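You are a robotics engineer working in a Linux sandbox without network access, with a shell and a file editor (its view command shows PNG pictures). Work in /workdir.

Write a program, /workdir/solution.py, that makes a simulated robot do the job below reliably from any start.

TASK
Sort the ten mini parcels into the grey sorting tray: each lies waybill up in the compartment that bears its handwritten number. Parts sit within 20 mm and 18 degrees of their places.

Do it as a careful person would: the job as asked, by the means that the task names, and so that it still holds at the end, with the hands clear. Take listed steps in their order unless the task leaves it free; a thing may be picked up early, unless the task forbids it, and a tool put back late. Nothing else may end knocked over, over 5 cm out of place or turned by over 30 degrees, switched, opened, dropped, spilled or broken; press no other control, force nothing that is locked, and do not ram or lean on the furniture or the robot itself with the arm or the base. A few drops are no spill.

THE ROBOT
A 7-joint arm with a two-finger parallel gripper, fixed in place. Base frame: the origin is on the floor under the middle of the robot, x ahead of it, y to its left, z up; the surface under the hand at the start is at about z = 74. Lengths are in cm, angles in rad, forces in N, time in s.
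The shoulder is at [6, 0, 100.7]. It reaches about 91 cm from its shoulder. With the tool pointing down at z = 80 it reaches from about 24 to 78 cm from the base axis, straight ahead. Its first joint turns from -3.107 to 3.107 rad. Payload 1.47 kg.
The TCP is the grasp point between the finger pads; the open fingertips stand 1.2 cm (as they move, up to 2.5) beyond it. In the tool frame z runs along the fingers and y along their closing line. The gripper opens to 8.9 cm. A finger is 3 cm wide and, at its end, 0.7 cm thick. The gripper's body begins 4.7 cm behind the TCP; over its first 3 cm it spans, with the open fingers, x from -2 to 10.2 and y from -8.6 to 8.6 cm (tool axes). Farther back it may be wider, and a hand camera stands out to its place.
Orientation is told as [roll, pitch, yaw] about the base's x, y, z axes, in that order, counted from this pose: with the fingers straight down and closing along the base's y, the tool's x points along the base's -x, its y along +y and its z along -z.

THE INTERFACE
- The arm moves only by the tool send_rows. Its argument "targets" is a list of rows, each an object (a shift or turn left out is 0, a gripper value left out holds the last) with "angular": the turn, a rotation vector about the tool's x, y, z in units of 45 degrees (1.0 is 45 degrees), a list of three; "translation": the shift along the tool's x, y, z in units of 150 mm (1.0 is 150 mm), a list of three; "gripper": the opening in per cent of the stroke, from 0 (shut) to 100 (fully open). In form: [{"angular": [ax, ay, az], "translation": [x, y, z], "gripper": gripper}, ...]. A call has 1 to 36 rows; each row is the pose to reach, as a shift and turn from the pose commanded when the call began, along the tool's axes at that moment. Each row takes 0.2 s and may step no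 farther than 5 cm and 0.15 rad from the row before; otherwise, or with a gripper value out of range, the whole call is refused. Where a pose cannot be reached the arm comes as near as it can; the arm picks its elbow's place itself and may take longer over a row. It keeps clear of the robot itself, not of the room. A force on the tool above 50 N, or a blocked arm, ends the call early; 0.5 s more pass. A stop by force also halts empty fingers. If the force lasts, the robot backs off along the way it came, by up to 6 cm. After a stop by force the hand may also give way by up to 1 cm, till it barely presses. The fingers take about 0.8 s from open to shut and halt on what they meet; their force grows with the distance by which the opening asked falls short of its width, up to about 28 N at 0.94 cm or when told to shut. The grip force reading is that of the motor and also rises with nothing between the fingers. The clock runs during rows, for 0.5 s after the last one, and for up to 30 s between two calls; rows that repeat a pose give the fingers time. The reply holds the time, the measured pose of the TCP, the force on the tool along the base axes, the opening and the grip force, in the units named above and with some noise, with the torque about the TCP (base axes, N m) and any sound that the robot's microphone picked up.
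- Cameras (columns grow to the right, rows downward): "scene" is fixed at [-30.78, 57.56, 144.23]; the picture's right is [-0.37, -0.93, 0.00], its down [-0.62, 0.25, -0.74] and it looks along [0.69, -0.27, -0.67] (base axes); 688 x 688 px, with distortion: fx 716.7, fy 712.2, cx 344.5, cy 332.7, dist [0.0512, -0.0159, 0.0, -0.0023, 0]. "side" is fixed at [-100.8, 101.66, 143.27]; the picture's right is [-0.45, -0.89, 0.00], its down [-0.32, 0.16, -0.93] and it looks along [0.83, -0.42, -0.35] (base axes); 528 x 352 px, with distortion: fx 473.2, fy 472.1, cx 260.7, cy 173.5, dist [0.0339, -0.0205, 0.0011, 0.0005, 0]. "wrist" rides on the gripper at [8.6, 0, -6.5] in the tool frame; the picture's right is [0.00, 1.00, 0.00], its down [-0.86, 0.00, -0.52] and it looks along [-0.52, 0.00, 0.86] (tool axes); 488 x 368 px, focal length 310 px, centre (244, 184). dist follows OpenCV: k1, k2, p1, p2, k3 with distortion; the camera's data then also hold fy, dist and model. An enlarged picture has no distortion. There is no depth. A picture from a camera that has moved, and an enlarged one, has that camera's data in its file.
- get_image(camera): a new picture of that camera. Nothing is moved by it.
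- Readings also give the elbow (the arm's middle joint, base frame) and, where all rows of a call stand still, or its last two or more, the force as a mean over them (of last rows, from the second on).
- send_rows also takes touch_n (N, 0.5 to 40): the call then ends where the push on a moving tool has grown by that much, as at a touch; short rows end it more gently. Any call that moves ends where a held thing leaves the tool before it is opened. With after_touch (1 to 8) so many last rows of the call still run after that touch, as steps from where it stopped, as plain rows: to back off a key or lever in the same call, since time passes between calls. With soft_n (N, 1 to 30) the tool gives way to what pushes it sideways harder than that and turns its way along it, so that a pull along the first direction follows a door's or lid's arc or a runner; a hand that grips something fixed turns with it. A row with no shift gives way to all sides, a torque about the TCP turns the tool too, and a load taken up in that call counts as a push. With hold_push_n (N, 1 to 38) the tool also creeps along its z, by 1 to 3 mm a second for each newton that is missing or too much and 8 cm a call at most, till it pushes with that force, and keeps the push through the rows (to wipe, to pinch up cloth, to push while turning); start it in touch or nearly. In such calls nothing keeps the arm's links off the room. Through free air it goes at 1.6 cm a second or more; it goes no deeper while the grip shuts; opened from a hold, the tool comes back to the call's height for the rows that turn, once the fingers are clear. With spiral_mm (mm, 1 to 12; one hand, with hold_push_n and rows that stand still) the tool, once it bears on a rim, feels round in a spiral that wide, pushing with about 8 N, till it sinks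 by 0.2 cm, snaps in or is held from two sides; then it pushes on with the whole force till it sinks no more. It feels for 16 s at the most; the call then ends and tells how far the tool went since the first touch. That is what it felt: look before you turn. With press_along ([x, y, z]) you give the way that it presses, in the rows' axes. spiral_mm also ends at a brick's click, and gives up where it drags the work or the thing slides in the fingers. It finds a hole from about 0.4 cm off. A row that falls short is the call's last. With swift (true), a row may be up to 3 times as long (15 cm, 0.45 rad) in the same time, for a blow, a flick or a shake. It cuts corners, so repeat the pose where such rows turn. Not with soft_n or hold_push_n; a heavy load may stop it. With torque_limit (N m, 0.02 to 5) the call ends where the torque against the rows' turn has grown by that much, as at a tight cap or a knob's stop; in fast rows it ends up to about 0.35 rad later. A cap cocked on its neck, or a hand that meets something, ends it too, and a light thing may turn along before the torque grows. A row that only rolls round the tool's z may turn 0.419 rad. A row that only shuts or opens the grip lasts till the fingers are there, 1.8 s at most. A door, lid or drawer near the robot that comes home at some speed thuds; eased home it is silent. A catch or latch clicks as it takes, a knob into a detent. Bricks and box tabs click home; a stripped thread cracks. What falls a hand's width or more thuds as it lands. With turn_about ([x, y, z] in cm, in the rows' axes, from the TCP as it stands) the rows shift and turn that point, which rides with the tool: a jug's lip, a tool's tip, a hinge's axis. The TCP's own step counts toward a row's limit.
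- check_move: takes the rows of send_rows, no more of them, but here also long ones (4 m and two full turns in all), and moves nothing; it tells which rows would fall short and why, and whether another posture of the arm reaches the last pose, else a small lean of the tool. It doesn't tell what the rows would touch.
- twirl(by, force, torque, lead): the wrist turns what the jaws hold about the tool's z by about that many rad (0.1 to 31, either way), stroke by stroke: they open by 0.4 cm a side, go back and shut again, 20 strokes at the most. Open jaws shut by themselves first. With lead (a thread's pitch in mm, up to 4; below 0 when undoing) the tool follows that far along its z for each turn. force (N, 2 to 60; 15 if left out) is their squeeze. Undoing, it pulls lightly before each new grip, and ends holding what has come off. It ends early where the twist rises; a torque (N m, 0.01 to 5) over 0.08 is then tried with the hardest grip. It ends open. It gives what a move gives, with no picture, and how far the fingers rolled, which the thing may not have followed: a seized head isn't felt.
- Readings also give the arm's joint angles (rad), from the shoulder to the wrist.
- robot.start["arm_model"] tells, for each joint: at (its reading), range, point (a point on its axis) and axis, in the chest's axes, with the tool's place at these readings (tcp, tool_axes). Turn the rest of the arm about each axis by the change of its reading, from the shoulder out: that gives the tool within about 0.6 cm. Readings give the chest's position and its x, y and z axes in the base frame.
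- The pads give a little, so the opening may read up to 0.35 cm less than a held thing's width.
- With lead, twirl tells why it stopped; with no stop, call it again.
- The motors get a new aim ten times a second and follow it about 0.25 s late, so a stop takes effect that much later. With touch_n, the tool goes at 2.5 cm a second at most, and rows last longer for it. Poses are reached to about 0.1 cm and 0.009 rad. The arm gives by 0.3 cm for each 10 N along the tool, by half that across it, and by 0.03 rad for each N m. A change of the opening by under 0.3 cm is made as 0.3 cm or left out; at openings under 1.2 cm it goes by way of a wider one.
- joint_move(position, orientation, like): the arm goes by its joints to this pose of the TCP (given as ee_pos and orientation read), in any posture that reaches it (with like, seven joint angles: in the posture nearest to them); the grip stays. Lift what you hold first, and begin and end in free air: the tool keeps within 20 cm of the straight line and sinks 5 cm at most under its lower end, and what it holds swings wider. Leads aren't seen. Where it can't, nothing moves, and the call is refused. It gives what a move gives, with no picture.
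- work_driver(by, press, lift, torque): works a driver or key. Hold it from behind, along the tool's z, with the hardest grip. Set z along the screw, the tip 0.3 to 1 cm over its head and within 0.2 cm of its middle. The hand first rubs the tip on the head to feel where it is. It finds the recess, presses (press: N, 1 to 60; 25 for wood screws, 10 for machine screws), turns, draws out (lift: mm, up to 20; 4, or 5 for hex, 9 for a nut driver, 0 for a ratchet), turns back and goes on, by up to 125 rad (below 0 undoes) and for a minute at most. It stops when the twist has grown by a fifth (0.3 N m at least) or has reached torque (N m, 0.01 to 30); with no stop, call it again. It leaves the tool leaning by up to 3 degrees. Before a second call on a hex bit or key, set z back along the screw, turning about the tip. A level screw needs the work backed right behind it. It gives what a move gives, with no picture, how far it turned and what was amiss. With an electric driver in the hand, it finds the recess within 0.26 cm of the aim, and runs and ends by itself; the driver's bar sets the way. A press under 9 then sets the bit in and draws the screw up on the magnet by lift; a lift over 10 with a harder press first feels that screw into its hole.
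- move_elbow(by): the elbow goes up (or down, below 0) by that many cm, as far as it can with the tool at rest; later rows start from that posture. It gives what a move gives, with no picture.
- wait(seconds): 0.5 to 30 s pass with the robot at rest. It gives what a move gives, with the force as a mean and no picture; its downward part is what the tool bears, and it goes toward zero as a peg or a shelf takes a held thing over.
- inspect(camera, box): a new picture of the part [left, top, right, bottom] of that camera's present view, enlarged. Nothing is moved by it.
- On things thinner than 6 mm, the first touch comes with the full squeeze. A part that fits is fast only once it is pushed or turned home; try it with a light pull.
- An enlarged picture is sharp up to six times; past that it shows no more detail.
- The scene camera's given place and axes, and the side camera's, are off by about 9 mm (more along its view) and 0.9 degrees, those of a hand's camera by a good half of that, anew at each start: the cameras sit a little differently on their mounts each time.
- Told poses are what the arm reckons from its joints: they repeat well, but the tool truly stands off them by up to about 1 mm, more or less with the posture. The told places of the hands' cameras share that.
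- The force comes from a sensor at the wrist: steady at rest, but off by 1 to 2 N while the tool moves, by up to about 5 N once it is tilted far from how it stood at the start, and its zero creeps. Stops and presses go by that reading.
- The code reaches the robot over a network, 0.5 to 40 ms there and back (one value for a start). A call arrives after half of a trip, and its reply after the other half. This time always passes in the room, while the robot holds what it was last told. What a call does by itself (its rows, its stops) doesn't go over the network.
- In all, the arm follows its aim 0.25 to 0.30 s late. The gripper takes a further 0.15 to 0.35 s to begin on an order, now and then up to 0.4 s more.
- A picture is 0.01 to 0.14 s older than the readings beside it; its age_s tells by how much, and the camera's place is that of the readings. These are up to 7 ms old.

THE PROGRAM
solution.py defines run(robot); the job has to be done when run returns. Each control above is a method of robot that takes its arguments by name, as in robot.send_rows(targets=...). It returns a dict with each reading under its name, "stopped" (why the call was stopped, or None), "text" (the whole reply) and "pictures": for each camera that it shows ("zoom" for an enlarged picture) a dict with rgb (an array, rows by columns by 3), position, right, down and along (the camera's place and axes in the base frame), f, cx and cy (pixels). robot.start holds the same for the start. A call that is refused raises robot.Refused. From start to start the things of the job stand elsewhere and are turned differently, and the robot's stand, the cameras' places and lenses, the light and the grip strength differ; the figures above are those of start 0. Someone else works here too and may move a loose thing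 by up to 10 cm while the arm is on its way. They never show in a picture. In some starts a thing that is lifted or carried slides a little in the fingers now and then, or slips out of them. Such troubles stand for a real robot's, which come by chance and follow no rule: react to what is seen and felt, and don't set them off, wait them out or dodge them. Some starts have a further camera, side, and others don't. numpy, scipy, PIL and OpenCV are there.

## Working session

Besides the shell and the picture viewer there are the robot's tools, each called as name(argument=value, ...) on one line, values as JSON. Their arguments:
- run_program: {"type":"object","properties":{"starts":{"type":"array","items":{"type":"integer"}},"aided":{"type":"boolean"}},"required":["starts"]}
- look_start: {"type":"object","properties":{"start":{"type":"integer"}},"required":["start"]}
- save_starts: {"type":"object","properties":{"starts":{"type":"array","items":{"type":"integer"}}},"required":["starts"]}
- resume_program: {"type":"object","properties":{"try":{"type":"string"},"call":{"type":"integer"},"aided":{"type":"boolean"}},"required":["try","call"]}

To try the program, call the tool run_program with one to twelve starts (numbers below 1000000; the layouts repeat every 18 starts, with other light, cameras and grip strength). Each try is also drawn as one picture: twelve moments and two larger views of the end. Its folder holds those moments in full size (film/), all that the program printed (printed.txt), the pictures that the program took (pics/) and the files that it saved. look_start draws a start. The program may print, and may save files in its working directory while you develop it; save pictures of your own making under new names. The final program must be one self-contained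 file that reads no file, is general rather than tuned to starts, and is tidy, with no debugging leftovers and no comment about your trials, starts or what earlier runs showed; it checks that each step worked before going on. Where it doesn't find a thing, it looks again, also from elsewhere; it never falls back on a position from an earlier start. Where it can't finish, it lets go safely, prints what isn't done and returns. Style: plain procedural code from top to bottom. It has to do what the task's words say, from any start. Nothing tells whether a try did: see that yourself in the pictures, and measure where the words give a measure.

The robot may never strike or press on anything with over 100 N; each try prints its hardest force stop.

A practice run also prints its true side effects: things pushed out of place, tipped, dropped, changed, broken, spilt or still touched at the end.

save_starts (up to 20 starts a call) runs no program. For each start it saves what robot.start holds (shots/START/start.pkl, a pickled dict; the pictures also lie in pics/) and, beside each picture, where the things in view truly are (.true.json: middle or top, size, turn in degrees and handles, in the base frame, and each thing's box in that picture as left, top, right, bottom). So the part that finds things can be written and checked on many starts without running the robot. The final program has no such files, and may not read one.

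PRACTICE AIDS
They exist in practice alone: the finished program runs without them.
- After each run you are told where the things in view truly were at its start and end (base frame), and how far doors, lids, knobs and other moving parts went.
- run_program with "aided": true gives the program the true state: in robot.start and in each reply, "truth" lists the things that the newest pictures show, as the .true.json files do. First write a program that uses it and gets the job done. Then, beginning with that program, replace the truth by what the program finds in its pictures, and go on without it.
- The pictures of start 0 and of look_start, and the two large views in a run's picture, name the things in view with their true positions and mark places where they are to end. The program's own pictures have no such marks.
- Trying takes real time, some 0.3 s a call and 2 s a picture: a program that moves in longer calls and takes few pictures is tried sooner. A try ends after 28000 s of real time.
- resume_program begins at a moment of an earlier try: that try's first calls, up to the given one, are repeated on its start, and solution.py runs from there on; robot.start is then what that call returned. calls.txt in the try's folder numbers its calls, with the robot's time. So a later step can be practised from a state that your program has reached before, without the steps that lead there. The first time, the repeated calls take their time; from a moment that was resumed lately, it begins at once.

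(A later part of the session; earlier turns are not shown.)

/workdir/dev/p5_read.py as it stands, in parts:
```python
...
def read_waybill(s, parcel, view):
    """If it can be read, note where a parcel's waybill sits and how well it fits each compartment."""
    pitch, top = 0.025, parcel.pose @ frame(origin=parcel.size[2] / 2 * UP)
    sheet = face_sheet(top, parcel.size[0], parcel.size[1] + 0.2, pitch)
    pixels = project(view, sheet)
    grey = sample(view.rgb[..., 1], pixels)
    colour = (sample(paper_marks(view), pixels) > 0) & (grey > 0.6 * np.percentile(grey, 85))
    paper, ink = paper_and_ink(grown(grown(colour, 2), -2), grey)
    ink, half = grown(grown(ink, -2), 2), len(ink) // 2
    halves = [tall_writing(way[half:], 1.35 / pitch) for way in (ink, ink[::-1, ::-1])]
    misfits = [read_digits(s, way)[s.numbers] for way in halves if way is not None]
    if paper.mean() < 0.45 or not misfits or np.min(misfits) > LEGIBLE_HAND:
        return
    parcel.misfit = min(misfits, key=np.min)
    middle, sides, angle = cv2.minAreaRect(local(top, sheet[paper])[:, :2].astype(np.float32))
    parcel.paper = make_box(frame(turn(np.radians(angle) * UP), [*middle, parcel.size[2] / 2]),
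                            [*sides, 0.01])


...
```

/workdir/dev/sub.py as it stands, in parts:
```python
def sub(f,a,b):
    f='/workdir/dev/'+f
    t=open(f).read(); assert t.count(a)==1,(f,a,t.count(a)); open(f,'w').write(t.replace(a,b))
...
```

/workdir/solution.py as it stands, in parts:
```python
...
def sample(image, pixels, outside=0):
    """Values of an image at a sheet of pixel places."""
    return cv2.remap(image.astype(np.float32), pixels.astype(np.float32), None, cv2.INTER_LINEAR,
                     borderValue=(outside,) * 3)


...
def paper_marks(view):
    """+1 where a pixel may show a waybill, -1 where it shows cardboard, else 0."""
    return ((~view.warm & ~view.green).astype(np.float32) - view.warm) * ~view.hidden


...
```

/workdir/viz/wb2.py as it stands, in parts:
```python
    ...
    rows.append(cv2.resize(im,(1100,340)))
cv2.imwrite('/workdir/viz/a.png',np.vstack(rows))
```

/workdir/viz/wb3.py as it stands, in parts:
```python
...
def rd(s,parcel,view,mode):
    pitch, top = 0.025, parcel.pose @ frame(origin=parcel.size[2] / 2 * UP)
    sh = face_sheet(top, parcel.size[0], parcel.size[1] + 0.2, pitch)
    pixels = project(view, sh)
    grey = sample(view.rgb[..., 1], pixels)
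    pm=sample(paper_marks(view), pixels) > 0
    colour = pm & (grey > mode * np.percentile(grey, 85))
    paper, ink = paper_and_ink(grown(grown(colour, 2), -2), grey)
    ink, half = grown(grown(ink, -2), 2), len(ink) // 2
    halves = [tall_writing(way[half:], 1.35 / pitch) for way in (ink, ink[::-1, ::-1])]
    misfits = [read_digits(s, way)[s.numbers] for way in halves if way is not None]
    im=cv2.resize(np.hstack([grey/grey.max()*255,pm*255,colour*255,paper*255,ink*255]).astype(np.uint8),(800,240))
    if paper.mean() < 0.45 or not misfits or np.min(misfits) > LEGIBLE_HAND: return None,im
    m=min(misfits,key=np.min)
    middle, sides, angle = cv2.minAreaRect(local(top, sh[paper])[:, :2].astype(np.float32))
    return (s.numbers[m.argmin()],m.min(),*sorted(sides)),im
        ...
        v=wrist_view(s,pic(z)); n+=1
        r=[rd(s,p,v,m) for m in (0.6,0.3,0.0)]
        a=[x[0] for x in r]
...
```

```bash
cd /workdir && grep -n "^# ----" solution.py; awk 'NR>=495 && NR<=760' solution.py
```

```text
38:# ---------------------------------------------------------------- geometry
105:# ---------------------------------------------------------------- the arm's model
249:# ---------------------------------------------------------------- moving
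363:# ---------------------------------------------------------------- pictures
495:# ---------------------------------------------------------------- finding boxes in pictures
660:# ---------------------------------------------------------------- reading numbers
842:# ---------------------------------------------------------------- table and tray
954:# ---------------------------------------------------------------- parcels
1215:# ---------------------------------------------------------------- planning a pick and a place
1573:# ---------------------------------------------------------------- looking
1729:# ---------------------------------------------------------------- picking and placing
1921:# ---------------------------------------------------------------- the job
# ---------------------------------------------------------------- finding boxes in pictures

def ray_hits(poses, sizes, eyes, rays):
    """How far along each ray each box is met (boxes by rays); infinite where it is missed."""
    near, far = -np.inf, np.inf
    for axis in range(3):
        way = poses[:, :3, axis].astype(np.float32)
        start = (way * poses[:, :3, 3]).sum(1, keepdims=True).astype(np.float32) - way @ eyes.T
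        speed = 1 / (way @ rays.T + 1e-9)
        middle, half = start * speed, np.abs(speed) * (sizes[:, axis, None] / 2).astype(np.float32)
        near, far = np.maximum(near, middle - half), np.minimum(far, middle + half)
    return np.where((near < far) & (far > 0), near, np.inf)


def outline(view, box, screens):
    """Points of a box's outline that no screen hides, and the way outward there in the picture."""
    eye = local(box.pose, view.pose[:3, 3])
    shares, ways = [], []
    for axis, (a, b) in enumerate([(1, 2), (0, 2), (0, 1)]):
        for side_a, side_b in itertools.product((-1, 1), repeat=2):
            faces = side_a * eye[a] > box.size[a] / 2, side_b * eye[b] > box.size[b] / 2
            if faces[0] != faces[1] and box.size[axis] > 1:
                edge = np.zeros((int(min(2 * box.size[axis], 40)), 3))
                edge[:, axis] = np.linspace(-0.42, 0.42, len(edge))
                edge[:, a], edge[:, b] = side_a / 2, side_b / 2
                shares.append(edge)
                ways += [box.pose[:3, axis]] * len(edge)
    if not shares:
        return np.zeros((0, 3)), np.zeros((0, 2))
    points = placed(box.pose, np.vstack(shares) * box.size)
    pixels = project(view, points)
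    along = project(view, points + 0.1 * np.array(ways)) - pixels
    normals = unit(along[:, ::-1] * [1, -1])
    normals *= np.sign((normals * (pixels - project(view, box.pose[:3, 3]))).sum(1))[:, None]
    keep = ((pixels > 3) & (pixels < np.array(view.hidden.shape[::-1]) - 4)).all(1)
    keep &= (local(view.pose, points)[:, 2] > 2) & (sample(view.hidden, pixels[None])[0] == 0)
    if screens:
        hits = ray_hits(*stacked(screens), view.pose[None, :3, 3], points - view.pose[:3, 3])
        keep &= hits.min(0) > 0.99
    return points[keep], normals[keep]


def match_outline(view, marks, box, screens, reach, band):
    """Pair points of a box's outline with the nearest border in the marks, within reach.

    The marks have to hold for a band on either side of the border."""
    points, normals = outline(view, box, screens)
    if not len(points):
        return Record(points=points, normals=normals, pixels=normals, scale=np.zeros(0), tried=0)
    pixels, scale = project(view, points), view.f[0] / local(view.pose, points)[:, 2]
    band, span = int(np.clip(band * np.median(scale), 2, 10)), int(reach * np.median(scale)) + 2
    steps = np.arange(-span - band - 1, span + band + 2)
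    profile = sample(marks, pixels[:, None] + steps[:, None] * normals[:, None])
    sums = np.cumsum(profile, 1)
    at = np.arange(band + 1, len(steps) - band - 1)
    inside = (sums[:, at - 1] - sums[:, at - band - 1]) / band
    outside = (sums[:, at + band] - sums[:, at]) / band
    valid = (inside > 0.55) & (outside < -0.55)
    best = np.argmax(valid * 9 + inside - outside - 0.6 * np.abs(steps[at]) / span, 1)
    rows = np.arange(len(best))
    fine = np.clip(((inside + outside)[rows, best] * band + profile[rows, at[best]]) / 2, -1, 1)
    pixels = pixels + (steps[at[best]] + fine)[:, None] * normals
    found = valid[rows, best]
    return Record(points=points[found], normals=normals[found], pixels=pixels[found],
                  scale=scale[found], tried=len(found))


def fit_box(box, sights, spread, screens=(), floor=None, axes=np.eye(3), reach=1.2):
    """Fit a box to outlines in pictures; tells the box and how much of the outlines was found.

    sights: (view, marks, part); part gives, for the box, the box whose outline the marks show.
    spread: how far the shift and turn (along the given axes) and the size may change and, with
    six more numbers, the camera on its mount. With floor, the box rests at that height."""
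    spread, anchor = np.array(spread, float), frame(axes, box.pose[:3, 3])
    state = np.zeros(len(spread))

    def changed(state):
        moved = make_box(anchor @ nudge(state) @ np.linalg.inv(anchor) @ box.pose,
                         box.size + state[6:9])
        lens = nudge(state[9:]) if len(state) > 9 else np.eye(4)
        return moved, lens, [(Record(**{**vars(view), "pose": view.pose @ lens}), marks, part(moved))
                             for view, marks, part in sights]

    def misses(state):
        moved, _, seen = changed(state)
        gaps = [((project(view, placed(part.pose, pair.shares * part.size)) - pair.pixels)
                 * pair.normals).sum(1) / pair.scale for (view, _, part), pair in zip(seen, pairs)]
        lowest = moved.pose[2, 3] - half_height(moved.pose, moved.size)
        return np.concatenate(gaps + [[0 if floor is None else lowest - floor]])

    for span in np.geomspace(reach, 0.3, 6):
        pairs = []
        for view, marks, part in changed(state)[2]:
            pair = match_outline(view, marks, part, screens, span, 0.3 if part.size[2] > 0.1 else 0.12)
            pair.shares = local(part.pose, pair.points) / part.size
            pairs.append(pair)
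        miss = misses(state)
        slope = np.transpose([misses(state + 1e-4 * way) - miss for way in np.eye(len(state))]) / 1e-4
        for _ in range(3):
            weight = np.r_[1 / (1 + (miss[:-1] / (0.35 * span)) ** 2) / 0.25 ** 2, 1e4]
            state -= np.linalg.solve((slope.T * weight) @ slope + np.diag(spread ** -2),
                                     slope.T @ (weight * miss) + state / spread ** 2)
            miss = misses(state)
    moved, lens, _ = changed(state)
    good = int((np.abs(miss[:-1]) < 0.2).sum())
    return Record(box=moved, lens=lens, good=good, share=good / max(sum(p.tried for p in pairs), 1))


def whole(box):
    return box


def edges(parcel):
    return make_box(parcel.pose, parcel.size - 2 * ROUNDING)


def weighted_rays(views, marks, spot, radius, pitch):
    """Rays through a grid of pixels round a spot in each view, and the mark that each meets."""
    eyes, rays, weights = [], [], []
    line = np.arange(-radius, radius + pitch / 2, pitch)
    grid = np.stack(np.meshgrid(line, line), -1)
    grid = grid[np.linalg.norm(grid, axis=-1) <= radius]
    for view, mark in zip(views, marks):
        ahead = spot - view.pose[:3, 3]
        across = unit(np.cross(ahead, view.pose[:3, 1]))
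        points = spot + grid @ np.array([across, np.cross(unit(ahead), across)])
        weight = sample(mark, project(view, points)[None])[0]
        used = np.abs(weight).reshape(len(points), -1).max(1) > 0.5
        rays.append(points[used] - view.pose[:3, 3])
        eyes.append(np.tile(view.pose[:3, 3], (used.sum(), 1)))
        weights.append(weight[used])
    return [np.concatenate(part).astype(np.float32) for part in (eyes, rays, weights)]


def best_row(score, first, spread, rounds, count):
    """The row of numbers with the highest score, and that score, by a narrowing random search."""
    rng = np.random.default_rng(0)
    rows, kept, kept_scores = first, first[:0], np.zeros(0)
    for k in range(rounds):
        rows, scores = np.vstack([kept, rows]), np.r_[kept_scores, score(rows)]
        order = np.argsort(-scores)[:max(3, 16 - k)]
        kept, kept_scores = rows[order], scores[order]
        shape = count, len(spread)
        noise = rng.normal(0, 0.87 ** k, shape) * (rng.random(shape) < 0.6)
        rows = kept[rng.integers(len(kept), size=count)] + noise * spread
    return kept[:1], kept_scores[0]


def search_box(build, score, firsts, spread, rounds, count):
    """The best box, and its score, out of one search from each set of first rows.

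    build turns rows of numbers into poses and sizes, and score rates those."""
    row, best = max((best_row(lambda rows: score(*build(rows)), first, np.array(spread), rounds, count)
                     for first in firsts), key=lambda found: found[1])
    poses, sizes = build(row)
    return make_box(poses[0], sizes[0]), best


def table_grid(s, height, pitch=0.5):
    """A sheet of points over the table top."""
    x, y = (np.arange(-side / 2, side / 2, pitch) for side in s.table.size[:2])
    z = [s.table.size[2] / 2 + height]
    return placed(s.table.pose, np.stack(np.meshgrid(x, y, z, indexing="ij"), -1)[:, :, 0])


# ---------------------------------------------------------------- reading numbers

LEGIBLE_PRINT, LEGIBLE_HAND = 0.15, 0.23  # the worst misfits at which writing counts as a number

# Ways to write each digit: strokes parted by "/", through points xy on a 10 x 10 grid, y down.
DIGIT_STROKES = {
    0: ["40 12 05 17 49 87 94 82 50 40"],
    1: ["50 59", "22 50/50 59", "12 50/50 59/09 99"],
    2: ["02 20 60 82 65 09/09 99", "12 40 82 56 09/09 99"],
    3: ["11 40 71 73 44/44 85 87 59 08", "01 40 82 44/44 96 79 39 07", "10 80/80 44/44 85 87 59 08"],
    4: ["70 06/06 96/70 79", "30 06/06 96/72 79"],
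    5: ["90 20/20 14/14 53 85 87 59 08", "80 10/10 04/04 43 86 69 39 07"],
    6: ["70 32 06 18 49 87 75 44 06", "81 50 12 05 18 49 88 85 53 05"],
    7: ["00 90/90 39", "00 90/90 54 39", "00 90/90 39/35 85"],
    8: ["44 12 20 70 82 54 06 29 79 96 44", "81 50 11 23 75 87 49 17 35 73 81"],
    9: ["29 67 93 81 50 12 24 55 93", "18 49 87 94 81 50 11 14 46 94", "81 40 02 34 82/80 69"],
}


def describe(ink):
    """The directions of a digit's borders, zone by zone, freed of its slant and size."""
    y, x = np.nonzero(ink)
    slant = np.clip(np.mean((x - x.mean()) * (y - y.mean())) / (y.var() + 1e-6), -0.6, 0.6)
    upright = x - slant * y
    high = np.ptp(y) + 1
    wide = max(np.ptp(upright) + 1, 0.5 * high)
    left = (upright.min() + upright.max() - wide) / 2
    rows, columns = np.mgrid[-6:46, -6:46] / 39
    down = y.min() + rows * high
    image = sample(ink, np.dstack([left + columns * wide + slant * down, down]))
    dy, dx = np.gradient(ndimage.gaussian_filter(image, 1.3))
    angle, strength = np.arctan2(dy, dx), np.hypot(dx, dy)
    layers = [strength * np.maximum(1 - np.abs(wrapped(angle - k * np.pi / 4)) / (np.pi / 4), 0)
              for k in range(8)]
    return unit(np.sqrt(ndimage.gaussian_filter(layers, (0, 3.5, 3.5))[:, 6::8, 6::8]).ravel())


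def digit_samples():
    """For each digit, descriptions of it written in many slightly different hands."""
    rng, samples = np.random.default_rng(0), [[] for _ in range(10)]
    for digit, forms in DIGIT_STROKES.items():
        for form, _ in itertools.product(forms, range(30)):
            ink, pen = np.zeros((110, 110), np.uint8), int(rng.integers(6, 12))
            shaken = np.stack(np.mgrid[:10, :10], -1) + ndimage.gaussian_filter(
                rng.normal(0, 2.0, (10, 10, 2)), (1.5, 1.5, 0))
            for stroke in form.split("/"):
                knots = np.array([shaken[int(x), int(y)] for x, y in stroke.split()])
                run = np.r_[0, np.cumsum(np.linalg.norm(np.diff(knots, axis=0), axis=1) ** 0.5)]
                line = interpolate.CubicSpline(run, knots)(np.linspace(0, run[-1], 50))
                cv2.polylines(ink, [(line * [4.4, 7.2] + [34, 22]).astype(np.int32)], False, 1, pen)
            samples[digit].append(describe(ink))
    return [np.array(rows) for rows in samples]


def read_digits(s, ink):
    """How badly an upright two-digit number fits each of the numbers from 0 to 99."""
    y, x = np.nonzero(ink)
    blots, count = ndimage.label(ink)
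    cuts = []
    for slant in np.linspace(-0.5, 0.3, 9):
        across = x - slant * y
        for share in np.linspace(0.22, 0.7, 25):
            offset = across - across.min() - share * np.ptp(across)
            cuts.append(((np.abs(offset) < 1).sum() + 3 * abs(share - 0.48), offset > 0))
    misfit, tried = np.full(100, 2.0), []
    for _, right in sorted(cuts, key=lambda cut: cut[0])[:40]:
        sides = ndimage.mean(right, blots[y, x], np.arange(1, count + 1))[blots[y, x] - 1]
        right = np.where(np.abs(sides - 0.5) > 0.38, sides > 0.5, right)
        is_new = all((right != earlier).mean() > 0.04 for earlier in tried)
        if is_new and len(tried) < 4 and 0.15 < right.mean() < 0.85:
            tried.append(right)
            costs = []
            for side in (~right, right):
                digit = np.zeros(ink.shape, bool)
                digit[y[side], x[side]] = True
                description = describe(digit)
                costs.append([1 - (rows @ description).max() for rows in s.digits])
            misfit = np.minimum(misfit, np.add.outer(*costs).ravel())
    return misfit


def face_sheet(pose, length, width, pitch):
    """Points of a face as seen from its z, with its x upward; the pose is that of its middle."""
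    down, right = np.meshgrid(np.arange(-length / 2, length / 2, pitch),
                              np.arange(-width / 2, width / 2, pitch), indexing="ij")
    return placed(pose, np.dstack([-down, -right, 0 * down]))


def paper_and_ink(colour, grey):
    """The sheet of paper in an upright picture, from its colour, and the dark ink on it.

    The ink may part the colour into several patches."""
    patches, _ = ndimage.label(grown(colour, -2))
    areas = np.bincount(patches[patches > 0], minlength=1)
    paper = grown(areas[patches] > 0.1 * areas.max(), 2).astype(np.uint8)
    if paper.any():
        cv2.fillConvexPoly(paper, cv2.convexHull(cv2.findNonZero(paper)), 1)
    bright = ndimage.gaussian_filter(ndimage.grey_closing(grey * paper, 25), 3)
    return paper > 0, grown(paper, -2) & (grey < 0.58 * bright)
```

```bash
cd /workdir && python3 - <<'E'
t=open('viz/wb3.py').read()
t=t.replace("colour = pm & (grey > mode * np.percentile(grey, 85))","colour = pm & (grey > (0.6 * np.percentile(grey, 85) if mode is None else mode*ndimage.maximum_filter(ndimage.gaussian_filter(grey, 2), 91)))")
t=t.replace("(0.6,0.3,0.0)","(None,0.6)").replace(">0.08",">0.12")
open('viz/wb3.py','w').write(t)
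E
(timeout 570 python3 viz/wb3.py 0 > /tmp/w0.txt 2>&1 &); timeout 570 python3 viz/wb3.py 1 > /tmp/w1.txt 2>&1; sleep 8; cat /tmp/w0.txt /tmp/w1.txt
```

```text
026_start33.pkl 216_zoom.png [11.54  6.77  4.95] [None, None]
029_start60.pkl 104_zoom.png [11.43  6.67  4.87] [None, None]
030_start70.pkl 141_zoom.png [11.94  6.73  4.72] [None, None]
030_start77.pkl 405_zoom.png [10.77  6.3   3.63] [None, None]
305
022_start23.pkl 168_zoom.png [10.19  6.83  5.33] [None, None]
025_start28.pkl 111_zoom.png [12.38  5.83  4.4 ] [None, None]
026_start24.pkl 137_zoom.png [11.2   6.58  4.56] [None, None]
026_start34.pkl 187_zoom.png [11.79  6.75  4.87] [None, None]
029_start59.pkl 425_zoom.png [11.13  6.17  3.59] [None, None]
030_start67.pkl 078_zoom.png [10.07  5.34  3.93] [None, [58.0, 0.12, 4.82, 8.5]]
030_start67.pkl 572_zoom.png [10.13  5.37  3.87] [None, [58.0, 0.12, 4.83, 8.52]]
030_start67.pkl 579_zoom.png [10.13  5.41  3.79] [None, [58.0, 0.12, 4.86, 8.55]]
030_start76.pkl 139_zoom.png [11.66  6.93  4.23] [None, None]
297
```

```bash
cd /workdir && awk 'NR>=1573' solution.py
```

```text
# ---------------------------------------------------------------- looking

def look_over(s, stations):
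    """Pictures of the table; a station is a target and an eye, each as x, y in the table's frame."""
    pictures = []
    for target, eye in stations:
        eyes = [[eye[0] * k, eye[1] - back, height] for k, back, height in
                ((1, 0, 36), (0.85, 4, 34), (1, -6, 34), (0.6, 8, 32))]
        spot, *eyes = placed(s.table.pose, np.array([[*target, 1], *eyes]))
        if aim_camera(s, spot, eyes):
            note(s, s.robot.wait(seconds=0.5))
            pictures.append(s.robot.get_image(camera="wrist")["pictures"]["wrist"])
    return pictures


def survey(s):
    """Pictures of the whole table, from other places each time."""
    s.surveys += 1
    rng, end = np.random.default_rng(s.surveys), s.table.size[0] / 2
    half = np.array([((end - 12, 6), (end - 16, 4)), ((end - 12, -2), (end - 12, -12)),
                     ((end - 20, 4), (end - 32, -4)), ((14, 0), (18, -12)), ((8, 0), (8, 4))])
    stations = np.concatenate([half, [((0, 0), (0, -8))], half[::-1] * [-1, 1]])
    stations[:, 1] += rng.uniform(-5, 5, (len(stations), 2)) * (s.surveys > 1)
    return look_over(s, stations if local(s.table.pose, s.tool[:3, 3])[0] > 0 else stations[::-1])


def look_at(s, spot, sides, distance=24):
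    """Views of a spot from the given sides: level directions, as long as the slope wanted."""
    views = []
    for side in sides:
        eyes = [spot + far * unit(UP + k * turn(swing * UP) @ side) for k, swing, far in
                ((1, 0, distance), (0.8, 0.5, distance), (0.8, -0.5, distance), (0.45, 0, distance + 3),
                 (0, 0, distance + 4))]
        inward = unit((s.arm.points[0] - spot) * [1, 1, 0])
        if aim_camera(s, spot, eyes + [spot + (distance + 4) * unit(UP + 0.6 * inward + 0.3 * side)]):
            views.append(snapshot(s))
    return views


def look_into_tray(s):
    """Close views of the tray from above."""
    spots = placed(s.tray.pose, np.array([[x, 0, 3] for x in (-11, 0, 11)]))
    return [view for spot in spots for view in look_at(s, spot, [-0.2 * s.table.pose[:3, 1]], 22)]


def find_room(s):
    """Find the table roughly by a fixed camera, then measure it from over its middle."""
    fixed = [picture for name, picture in s.robot.start["pictures"].items() if name != "wrist"]
    for picture in sorted(fixed, key=lambda picture: -picture["rgb"].size):
        if s.table is None and colour_cast(picture) is not None:
            s.table = find_table(s, [make_view(picture, colour_cast(picture))])
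    if s.table is None:
        raise Trouble("the table was not found")
    pictures, way = [], 1 if local(s.table.pose, s.tool[:3, 3])[0] > 0 else -1
    for back in (8, 2, 14):
        pictures += look_over(s, [((32 * x, 2), (14 * x, -back)) for x in (way, 0, -way)])
        casts = [cast for cast in map(colour_cast, pictures) if cast is not None]
        if len(casts) >= 3:
            s.cast = np.median(casts, 0)
            if refit_table(s, [wrist_view(s, picture) for picture in pictures]):
                s.doubt = 2.5
                return
    raise Trouble("the table could not be measured")


def get_bearings(s):
    """Find the tray and its numbers, and the parcels; begin again if the tray moves meanwhile."""
    for is_last in (False, False, True):
        pictures = survey(s)
        casts = [cast for cast in map(colour_cast, pictures) if cast is not None]
        s.cast = np.median(casts + [s.cast], 0)
        s.tray = find_tray(s, [wrist_view(s, picture) for picture in pictures])
        if s.tray is None:
            continue
        x, y, _ = local(s.table.pose, s.tray.pose[:3, 3])
        pictures += look_over(s, [((x, y), (x + side, y - 8)) for side in (-20, 20)])
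        views = [wrist_view(s, picture) for picture in pictures]
        rough = calibrate(s, views, [(view, tray_marks(s, view), whole) for view in views], (), 1.8)
        fine = calibrate(s, views, label_sights(s, views), tray_walls(s), 0.6)
        if not ((rough or fine) and refit_table(s, views)):
            continue
        s.doubt, s.parcels = 0.0, []
        update_parcels(s, views)
        views += look_into_tray(s)
        s.numbers, s.stale = read_labels(s, views), any(tray_has_moved(s, view) for view in views)
        if s.numbers is not None and (is_last or not s.stale):
            return
    raise Trouble("the tray and its numbers were not found")


def take_stock(s):
    """Look over the whole table again for the tray and the parcels."""
    views = [wrist_view(s, picture) for picture in survey(s)]
    if any(tray_has_moved(s, view) for view in views):
        tray = find_tray(s, views)
        if tray is None:
            raise Trouble("the tray was not found")
        for parcel in s.parcels:
            if is_sorted(s, parcel):
                parcel.pose = tray.pose @ np.linalg.inv(s.tray.pose) @ parcel.pose
        s.tray = tray
    s.stale = s.inspected = False
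    update_parcels(s, views)


def check_tray(s, views):
    if any(tray_has_moved(s, view) for view in views):
        s.stale = True
        raise Trouble("the tray has moved")


def study(s, parcel):
    """Measure a parcel from close by, find its waybill and read it if it is up."""
    spot, up = parcel.pose[:3, 3], upward_axis(parcel.pose)
    across = unit(parcel.pose[:3, 1 if abs(up[2]) > 0.5 else 2] * [1, 1, 0])
    along = np.cross(UP, across)
    sides = [0.7 * across + 0.25 * along, -0.7 * across + 0.25 * along, -0.3 * along]
    if not on_table(s, parcel):
        sides.insert(2, 0.7 * along)
    views = look_at(s, spot, sides)
    if len(views) < 2:
        raise Trouble("a parcel could not be looked at")
    check_tray(s, views)
    marks = [parcel_marks(s, view) for view in views]
    fit = refit_parcel(s, parcel, views, marks, 0.4 if parcel.paper is None else 1e-3)
    parcel.pose, parcel.size = fit.box.pose, fit.box.size
    doubtful = fit.share < 0.7 or is_gone(parcel, views, marks)
    if doubtful:
        s.parcels = [other for other in s.parcels if other is not parcel]
    update_parcels(s, views, parcel if doubtful else None)
    found = min(s.parcels, key=lambda other: np.linalg.norm(other.pose[:3, 3] - spot), default=None)
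    if found is None or np.linalg.norm(found.pose[:3, 3] - spot) > 4:
        s.lost = parcel if len(s.parcels) < PARCEL_COUNT else None
        raise Trouble("a parcel is no longer where it was")
    has_waybill = found.paper is not None or turn_z_to_waybill(found, views)
    readable = has_waybill and found.pose[2, 2] > 0.98
    if readable and found.misfit is None:
        read_waybill(s, found, close_up(s, views[-1], found))
    assign_numbers(s)
    if readable and found.place is None and setbacks(s, found) < 2:
        raise Trouble("a waybill could not be read")
    return found


def look_for_lost(s):
    """Search for the lost parcel round the place where it last was."""
    parcel, s.lost = s.lost, None
    follow(s, [withdrawn(s.tool, 3)])
    sides = 0.5 * turn(np.arange(3)[:, None] * 2.1 * UP)[:, 0]
    views = look_at(s, np.r_[parcel.pose[:2, 3], s.floor + 2], sides, 28)
    if any(tray_has_moved(s, view) for view in views):
        take_stock(s)
    if views:
        update_parcels(s, views, parcel)


# ---------------------------------------------------------------- picking and placing

def lose(s, parcel):
    """Forget a parcel, so that it is searched for round the place where it last was."""
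    s.parcels = [other for other in s.parcels if other is not parcel]
    s.held, s.lost = None, parcel


def check_hold(s):
    """Make sure that the parcel is still between the fingers."""
    parcel, grasp = s.held
    parcel.pose, grasp.tool, grasp.joints = s.tool @ grasp.hold, s.tool, s.joints
    if not squeeze(s, grasp.width):
        lose(s, parcel)
        raise Trouble("a parcel slipped out of the fingers")


def is_in_place(s, parcel):
    """Whether the hand's camera shows a parcel where it is thought to be."""
    view = snapshot(s)
    s.sighting = make_box(parcel.pose, parcel.size), view
    if setbacks(s, parcel) > 1:
        return True
    check_tray(s, [view])
    marks = [parcel_marks(s, view)]
    fit = refit_parcel(s, parcel, [view], marks)
    distance, angle = apart(fit.box.pose, parcel.pose)
    return not is_gone(parcel, [view], marks) and (fit.share < 0.7 or (distance < 0.8 and angle < 0.2))


def measure_hold(s):
    """See how a parcel that shows its waybill sits in the fingers; tells how far it has slid."""
    parcel, grasp = s.held
    view = snapshot(s)
    pose = follow_print(*s.sighting, view)
    if pose is None:
        sights = parcel_sights(parcel, [view], [parcel_marks(s, view)])
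        spread = [1.0, 0.05, 0.8, 0.06, 0.12, 0.02] + [1e-3] * 3
        fit = fit_box(parcel, sights, spread, axes=s.tool[:3, :3], reach=1.5)
        if fit.good < 15 or fit.share < 0.25:
            raise Trouble("a parcel does not sit in the fingers as it should")
        pose = fit.box.pose
    between_pads = placed(s.tool, (fingertip(s.gap) - 0.8) * UP[None])
    pose = pose @ frame(origin=local(pose, between_pads)[0] * [0, 1, 0])
    distance, angle = apart(pose, parcel.pose)
    parcel.pose, grasp.hold = pose, np.linalg.inv(s.tool) @ pose
    check_tray(s, [view])
    return max(distance, angle * 0.7 * parcel.size[0])


def pick(s, parcel, grasp):
    """Take a parcel and lift it just clear."""
    set_grip(s, grasp.opening)
    if not travel(s, grasp.hover):
        raise Trouble("there is no way to a parcel")
    there = (is_in_place(s, parcel) and follow(s, [backed(grasp.tool, 5.5)])
             and follow(s, [grasp.tool], step=0.5, touch_n=6) and is_in_place(s, parcel))
    if there:
        set_grip(s, min(grasp.width + 0.2 + 2 * abs(s.tool[2, 1]), grasp.opening - 0.4))
    if not (there and squeeze(s, grasp.width) and s.gap < grasp.width + 0.8 + 4 * abs(s.tool[2, 1])):
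        set_grip(s, grasp.opening)
        follow(s, [backed(grasp.tool, HOVER)], step=1.5)
        lose(s, parcel)
        raise Trouble("a parcel was not where the fingers went for it")
    s.held = parcel, grasp
    follow(s, [raised(s.tool, 2.5)], step=1.0)
    check_hold(s)
    grasp.width = s.gap


def carry(s, route):
    """Take the held parcel along a route; where that is stopped, go back, higher up."""
    arrived = follow(s, route, step=2.0)
    check_hold(s)
    if not arrived:
        passed = np.argmin([sum(apart(s.tool, pose)) for pose in route])
        follow(s, raised(np.array([s.tool, *route[passed::-1]]), DEEP_SAG), step=2.0)
        check_hold(s)
        s.held[1].sag = DEEP_SAG
        raise Trouble("a parcel could not be carried the way that was planned")


def lower(s, tool, allowance):
    """Let the held parcel down till it touches; if that is too soon, lift it again and tell False."""
    above = raised(tool, s.tool[2, 3] - tool[2, 3])
    if follow(s, [above]) and follow(s, [raised(tool, 0.7)], step=0.45, touch_n=5):
        follow(s, [raised(tool, -0.6)], step=0.12, touch_n=3)
    check_hold(s)
    if s.tool[2, 3] - tool[2, 3] < allowance:
        return True
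    s.held[1].sag = DEEP_SAG
    follow(s, [raised(s.tool, 3)], step=1.0)
    check_hold(s)
    return False


def release(s, spare):
    set_grip(s, s.gap + spare)
    s.held = None
    follow(s, [withdrawn(s.tool, HOVER)], step=1.5)


def check_placed(s, parcel, goal, in_tray):
    """See where a parcel has come to rest after it was let go in a goal pose."""
    parcel.pose = levelled(goal)
    parcel.pose[2, 3] = s.floor + in_tray * TRAY_SHEET + half_height(parcel.pose, parcel.size)
    view = snapshot(s)
    fit = refit_parcel(s, parcel, [view], [parcel_marks(s, view)])
    if fit.share > 0.6:
        parcel.pose = fit.box.pose
    else:
        lose(s, parcel)
    if not in_tray:
        parcel.paper = parcel.misfit = parcel.place = None


def place(s, plan):
    """Carry the held parcel to its goal and let it go there."""
    (parcel, grasp), goals = s.held, plan.goals
    for shift, tolerance in ((0, 0.6), (0, 1.0), (0.3, 1.0), (-0.3, 1.0)):
        carry(s, plan.route)
        if not goals.in_tray or measure_hold(s) < tolerance:
            goal = plan.goal @ frame(origin=[shift * goals.in_tray, 0, 0])
            if lower(s, goal @ np.linalg.inv(grasp.hold), 0.9 if goals.in_tray else 1.5 + grasp.sag):
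                release(s, 0.7 if goals.in_tray else 1.8)
                check_placed(s, parcel, goal, goals.in_tray)
                return
            if not goals.in_tray:
                goals.costs += 5 * (np.linalg.norm((goals.poses - goal)[:, :3, 3], axis=1) < 8)
        plan = plan_carry(s, parcel, [grasp], goals)
        if plan is None:
            break
    raise Trouble("a parcel could not be put where it was meant to go")


def set_aside(s):
    """Put what the hand holds down on the table or, with no way there, on what is below it."""
    parcel, grasp = s.held
    plan = plan_carry(s, parcel, [grasp], table_goals(s, parcel, [upward_axis(parcel.pose)]))
    try:
        if plan is not None:
            place(s, plan)
    finally:
        if s.held is not None:
            follow(s, [raised(s.tool, s.floor - corners(parcel)[:, 2].min() - 1)], step=0.3, touch_n=4)
            parcel.pose = s.tool @ grasp.hold
            release(s, 1.0)
            lose(s, parcel)


def slide(s, parcel):
    """Slide a parcel out of a tight place with the shut fingertips: pressed lightly on its top
    where it lies on the table, and from its side where it is caught in the tray."""
    plan = plan_slide(s, parcel)
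    if plan is None:
        raise Trouble("a parcel can't be taken where it lies")
    set_grip(s, 0)
    if not travel(s, plan.hover):
        raise Trouble("there is no way to a parcel")
    if not on_table(s, parcel):
        follow(s, [plan.tool, plan.shift @ plan.tool], step=0.25, touch_n=4)
    elif follow(s, [raised(plan.tool, 1.5)], step=0.5, touch_n=4):
        follow(s, [raised(plan.tool, -1.0)], step=0.1, touch_n=4)
        if s.stopped:
            pressed = raised(s.tool, -0.2)
            follow(s, [pressed, plan.shift @ pressed], step=0.3, touch_n=16)
            parcel.pose = plan.shift @ parcel.pose
    follow(s, [raised(s.tool, 6)], step=1.5)
    lose(s, parcel)


def advance(s, parcel):
    """Take one parcel one step nearer to its compartment."""
    spot = parcel.pose[:3, 3]
    try:
        parcel = study(s, parcel)
        if is_sorted(s, parcel) or must_wait(s, parcel):
            return
        plan, s.inspected = plan_step(s, parcel), False
        if plan is not None:
            pick(s, parcel, plan.grasp)
            place(s, plan)
        elif setbacks(s, parcel):
            slide(s, parcel)
            s.setbacks.append(spot)
        else:
            raise Trouble("a parcel has too little room round it")
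    except Trouble:
        s.setbacks.append(spot)
        raise


# ---------------------------------------------------------------- the job

def must_wait(s, parcel):
    """Whether a parcel that is ready for the tray should let another go first: the one that takes
    up its compartment, or the neighbour by a wall, for which the hand needs its room."""
    if parcel.place is None or parcel.pose[2, 2] < 0.7 or not on_table(s, parcel) or s.impatient:
        return False
    floors = compartments(s)
    filled = [other.place for other in s.parcels if is_sorted(s, other)]
    for place, floor in enumerate(floors):
        beside = 1 < np.linalg.norm(floor[:3, 3] - floors[parcel.place][:3, 3]) < 9
        linkage = placed(floor, np.array([[0, -7.8, 8], [0, 7.8, 8]]))
        if beside and place not in filled and room_clearance(s, linkage, 0, []) < 0:
            return True
    return not compartment_is_free(s, parcel)


def next_parcel(s):
    """The parcel to deal with next: strays in the tray, then those that lie waybill up."""
    def rank(parcel):
        up = upward_axis(parcel.pose)
        stage = 0 if not on_table(s, parcel) else 1 if abs(up[0]) > 0.5 else 2 if up[2] > 0.5 else 3
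        return (stage + 1.5 * setbacks(s, parcel) + 9 * must_wait(s, parcel)
                + np.linalg.norm(parcel.pose[:3, 3] - s.tool[:3, 3]) / 100)

    s.impatient = False
    left = [parcel for parcel in s.parcels if not is_sorted(s, parcel) and setbacks(s, parcel) < 7]
    parcel = min(left, key=rank, default=None)
    s.impatient = parcel is not None and must_wait(s, parcel)
    return parcel


def inspect_tray(s):
    """Measure the parcels in the tray again; one that is seen badly has to be read anew."""
    views = look_into_tray(s)
    check_tray(s, views)
    marks = update_parcels(s, views)
    for parcel in s.parcels:
        fit = refit_parcel(s, parcel, views, marks)
        parcel.pose = fit.box.pose
        if fit.good < 20 or fit.share < 0.6:
            parcel.misfit = parcel.place = None
    s.inspected = True


def sort_parcels(s):
    """Work until all is sorted and inspected, or until nothing more can be done."""
    searches = 0
    for _ in range(90):
        try:
            if s.held is not None:
                set_aside(s)
            if s.lost is not None:
                look_for_lost(s)
            if s.stale or (len(s.parcels) < PARCEL_COUNT and searches < 2):
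                take_stock(s)
                searches = searches + 1 if len(s.parcels) < PARCEL_COUNT else 0
                continue
            parcel = next_parcel(s)
            if parcel is not None:
                advance(s, parcel)
            elif s.inspected:
                return
            else:
                inspect_tray(s)
        except (Trouble, s.robot.Refused) as trouble:
            print(f"Trying again: {trouble}.")
    raise Trouble("too many steps went wrong")


def stand_clear(s):
    """Take the empty hand high over the robot's side of the table."""
    spot, eye = placed(s.table.pose, np.array([[0, 0, 1], [0, -8, 36]]))
    aim_camera(s, spot, [eye])


def report(s):
    filled = [parcel.place for parcel in s.parcels if is_sorted(s, parcel)]
    if len(filled) == PARCEL_COUNT:
        print("All ten parcels lie waybill up in their compartments.")
    elif filled:
        missing = [number for place, number in enumerate(s.numbers) if place not in filled]
        print(f"Not done: the parcels numbered {missing} are not sorted.")
    else:
        print("Not done: no parcel is sorted.")


def run(robot):
    s = Record(
        robot=robot, arm=read_arm(robot.start), digits=digit_samples(),
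        chance=np.random.default_rng(0),
        correction=np.eye(4),             # how the hand's camera sits off its told place
        floor=TABLE_Z, table=None,
        doubt=12.0,                       # how much nearer than thought the walls may be
        tray=None, numbers=None,          # the numbers go by compartment
        parcels=[], surveys=0,
        held=None,                        # the parcel in the hand and its grasp
        sighting=None,                    # its box and the hand's view just before it was taken
        lost=None,                        # a parcel that has to be searched for
        setbacks=[],                      # the places where steps went wrong
        stale=False,                      # the tray has moved since it was measured
        impatient=False,                  # no parcel can go before the one that should wait
        inspected=False)                  # nothing was moved since the tray was inspected
    note(s, robot.start)
    s.mount = np.linalg.inv(s.tool) @ camera_pose(robot.start["pictures"]["wrist"])
    try:
        find_room(s)
        get_bearings(s)
        sort_parcels(s)
        stand_clear(s)
    except (Trouble, robot.Refused) as trouble:
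        print(f"Stopped: {trouble}.")
    if s.held is not None:
        with contextlib.suppress(Trouble, robot.Refused):
            set_aside(s)
    report(s)
```

```bash
cd /workdir && python3 - <<'E'
exec(open('/workdir/dev/sub.py').read())
print(open('/workdir/dev/sub.py').read())
E
cat dev/build.sh; ls start0/pics shots/0 shots/0/pics; python3 -c "
import json,glob
for f in glob.glob('/workdir/shots/0/pics/*scene.true.json'): print(open(f).read()[:3500])"
```

```text
def sub(f,a,b):
    f='/workdir/dev/'+f
    t=open(f).read(); assert t.count(a)==1,(f,a,t.count(a)); open(f,'w').write(t.replace(a,b))
def between(f,a,b,new):
    f='/workdir/dev/'+f
    t=open(f).read(); assert t.count(a)==1,(f,a); i=t.index(a); j=t.index(b,i) if b else len(t); open(f,'w').write(t[:i]+new+t[j:])

#!/bin/bash
cd /workdir; cat dev/p[1-8]_*.py > dev/final.py
if [ "$1" = final ]; then cp dev/final.py solution.py; else cat dev/final.py dev/debug.py > solution.py; fi
python3 -c "import ast;ast.parse(open('/workdir/solution.py').read())"; wc -l dev/final.py
shots/0:
pics
start.pkl

shots/0/pics:
000_scene.json
000_scene.png
000_side.json
000_side.png
000_wrist.json
000_wrist.png

start0/pics:
000_scene.json
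000_scene.png
000_side.json
000_side.png
000_wrist.json
000_wrist.png
```

View /workdir/start0/pics/000_scene.png

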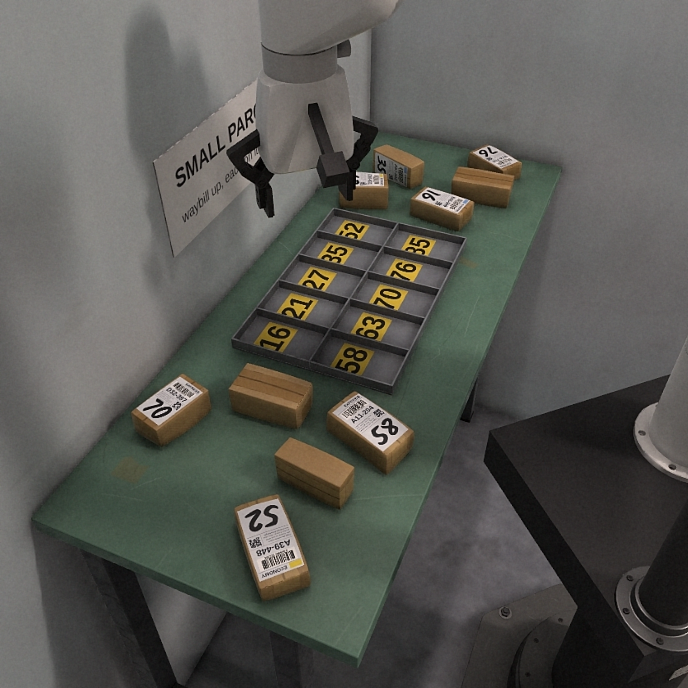

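```bash
cd /workdir && python3 - <<'E'
exec(open('/workdir/dev/sub.py').read())
sub('p5_read.py','''    colour = (sample(paper_marks(view), pixels) > 0) & (grey > 0.6 * np.percentile(grey, 85))
''','''    lighting = ndimage.maximum_filter(ndimage.gaussian_filter(grey, 2), 91)
    colour = (sample(paper_marks(view), pixels) > 0) & (grey > 0.6 * lighting)
''')
import cv2,glob,numpy as np
fs=sorted(glob.glob('/workdir/runs/030_start72/film/*'))
print(fs)
ims=[cv2.imread(f) for f in fs if f.endswith(('png','jpg'))]
ims=[cv2.resize(i,(520,520)) for i in ims[:6]]
cv2.imwrite('/workdir/viz/a.png',np.vstack([np.hstack(ims[:3]),np.hstack(ims[3:])]))
E
dev/build.sh final; diff solution.py dev/bak5/solution_final_24of24.py
```

```text
['/workdir/runs/030_start72/film/00_0s.png', '/workdir/runs/030_start72/film/01_35s.png', '/workdir/runs/030_start72/film/02_70s.png', '/workdir/runs/030_start72/film/03_108s.png', '/workdir/runs/030_start72/film/04_156s.png', '/workdir/runs/030_start72/film/05_219s.png', '/workdir/runs/030_start72/film/06_305s.png', '/workdir/runs/030_start72/film/07_420s.png', '/workdir/runs/030_start72/film/08_580s.png', '/workdir/runs/030_start72/film/09_684s.png', '/workdir/runs/030_start72/film/10_803s.png', '/workdir/runs/030_start72/film/11_933s.png']
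2037 dev/final.py
818,819c818
<     lighting = ndimage.maximum_filter(ndimage.gaussian_filter(grey, 2), 91)
<     colour = (sample(paper_marks(view), pixels) > 0) & (grey > 0.6 * lighting)
---
>     colour = (sample(paper_marks(view), pixels) > 0) & (grey > 0.6 * np.percentile(grey, 85))
```

View /workdir/viz/a.png

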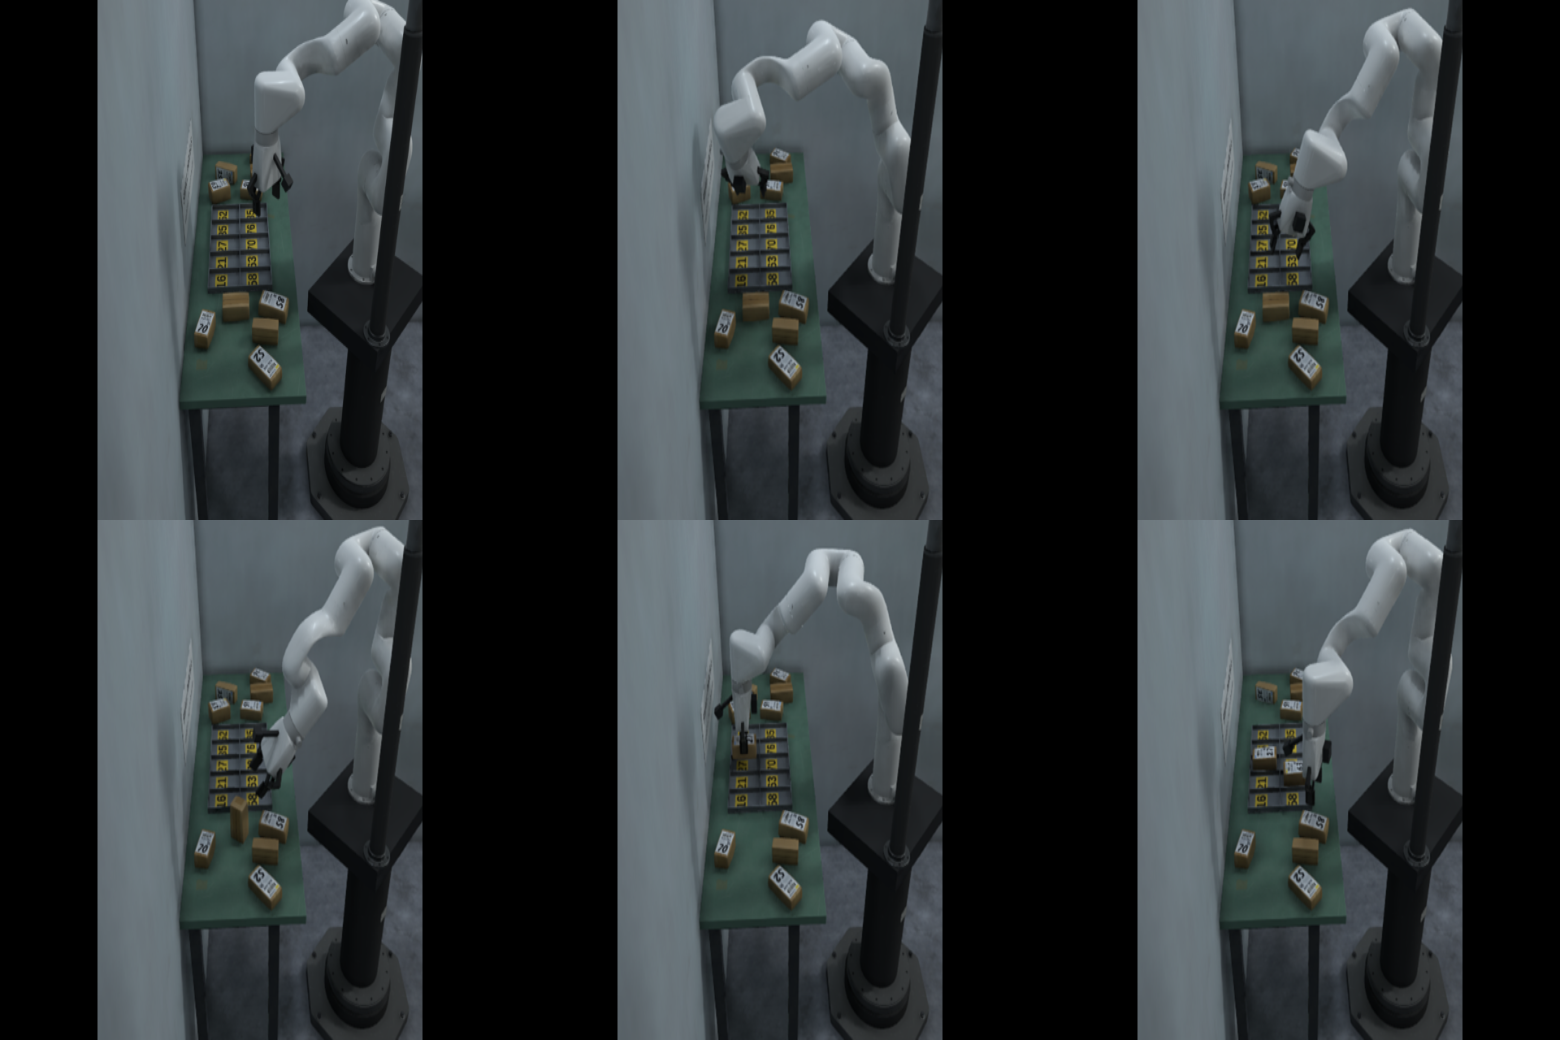

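```bash
cd /workdir && python3 - <<'E'
import cv2,glob,numpy as np
fs=sorted(glob.glob('/workdir/runs/030_*/pics/000_scene.png'))
ims=[cv2.imread(f)[:380,:520] for f in fs]
ims=[cv2.resize(i,(520,380)) for i in ims[:9]]
cv2.imwrite('/workdir/viz/a.png',np.vstack([np.hstack(ims[i:i+3]) for i in (0,3,6)]))
E
```

```text
(no output)
```

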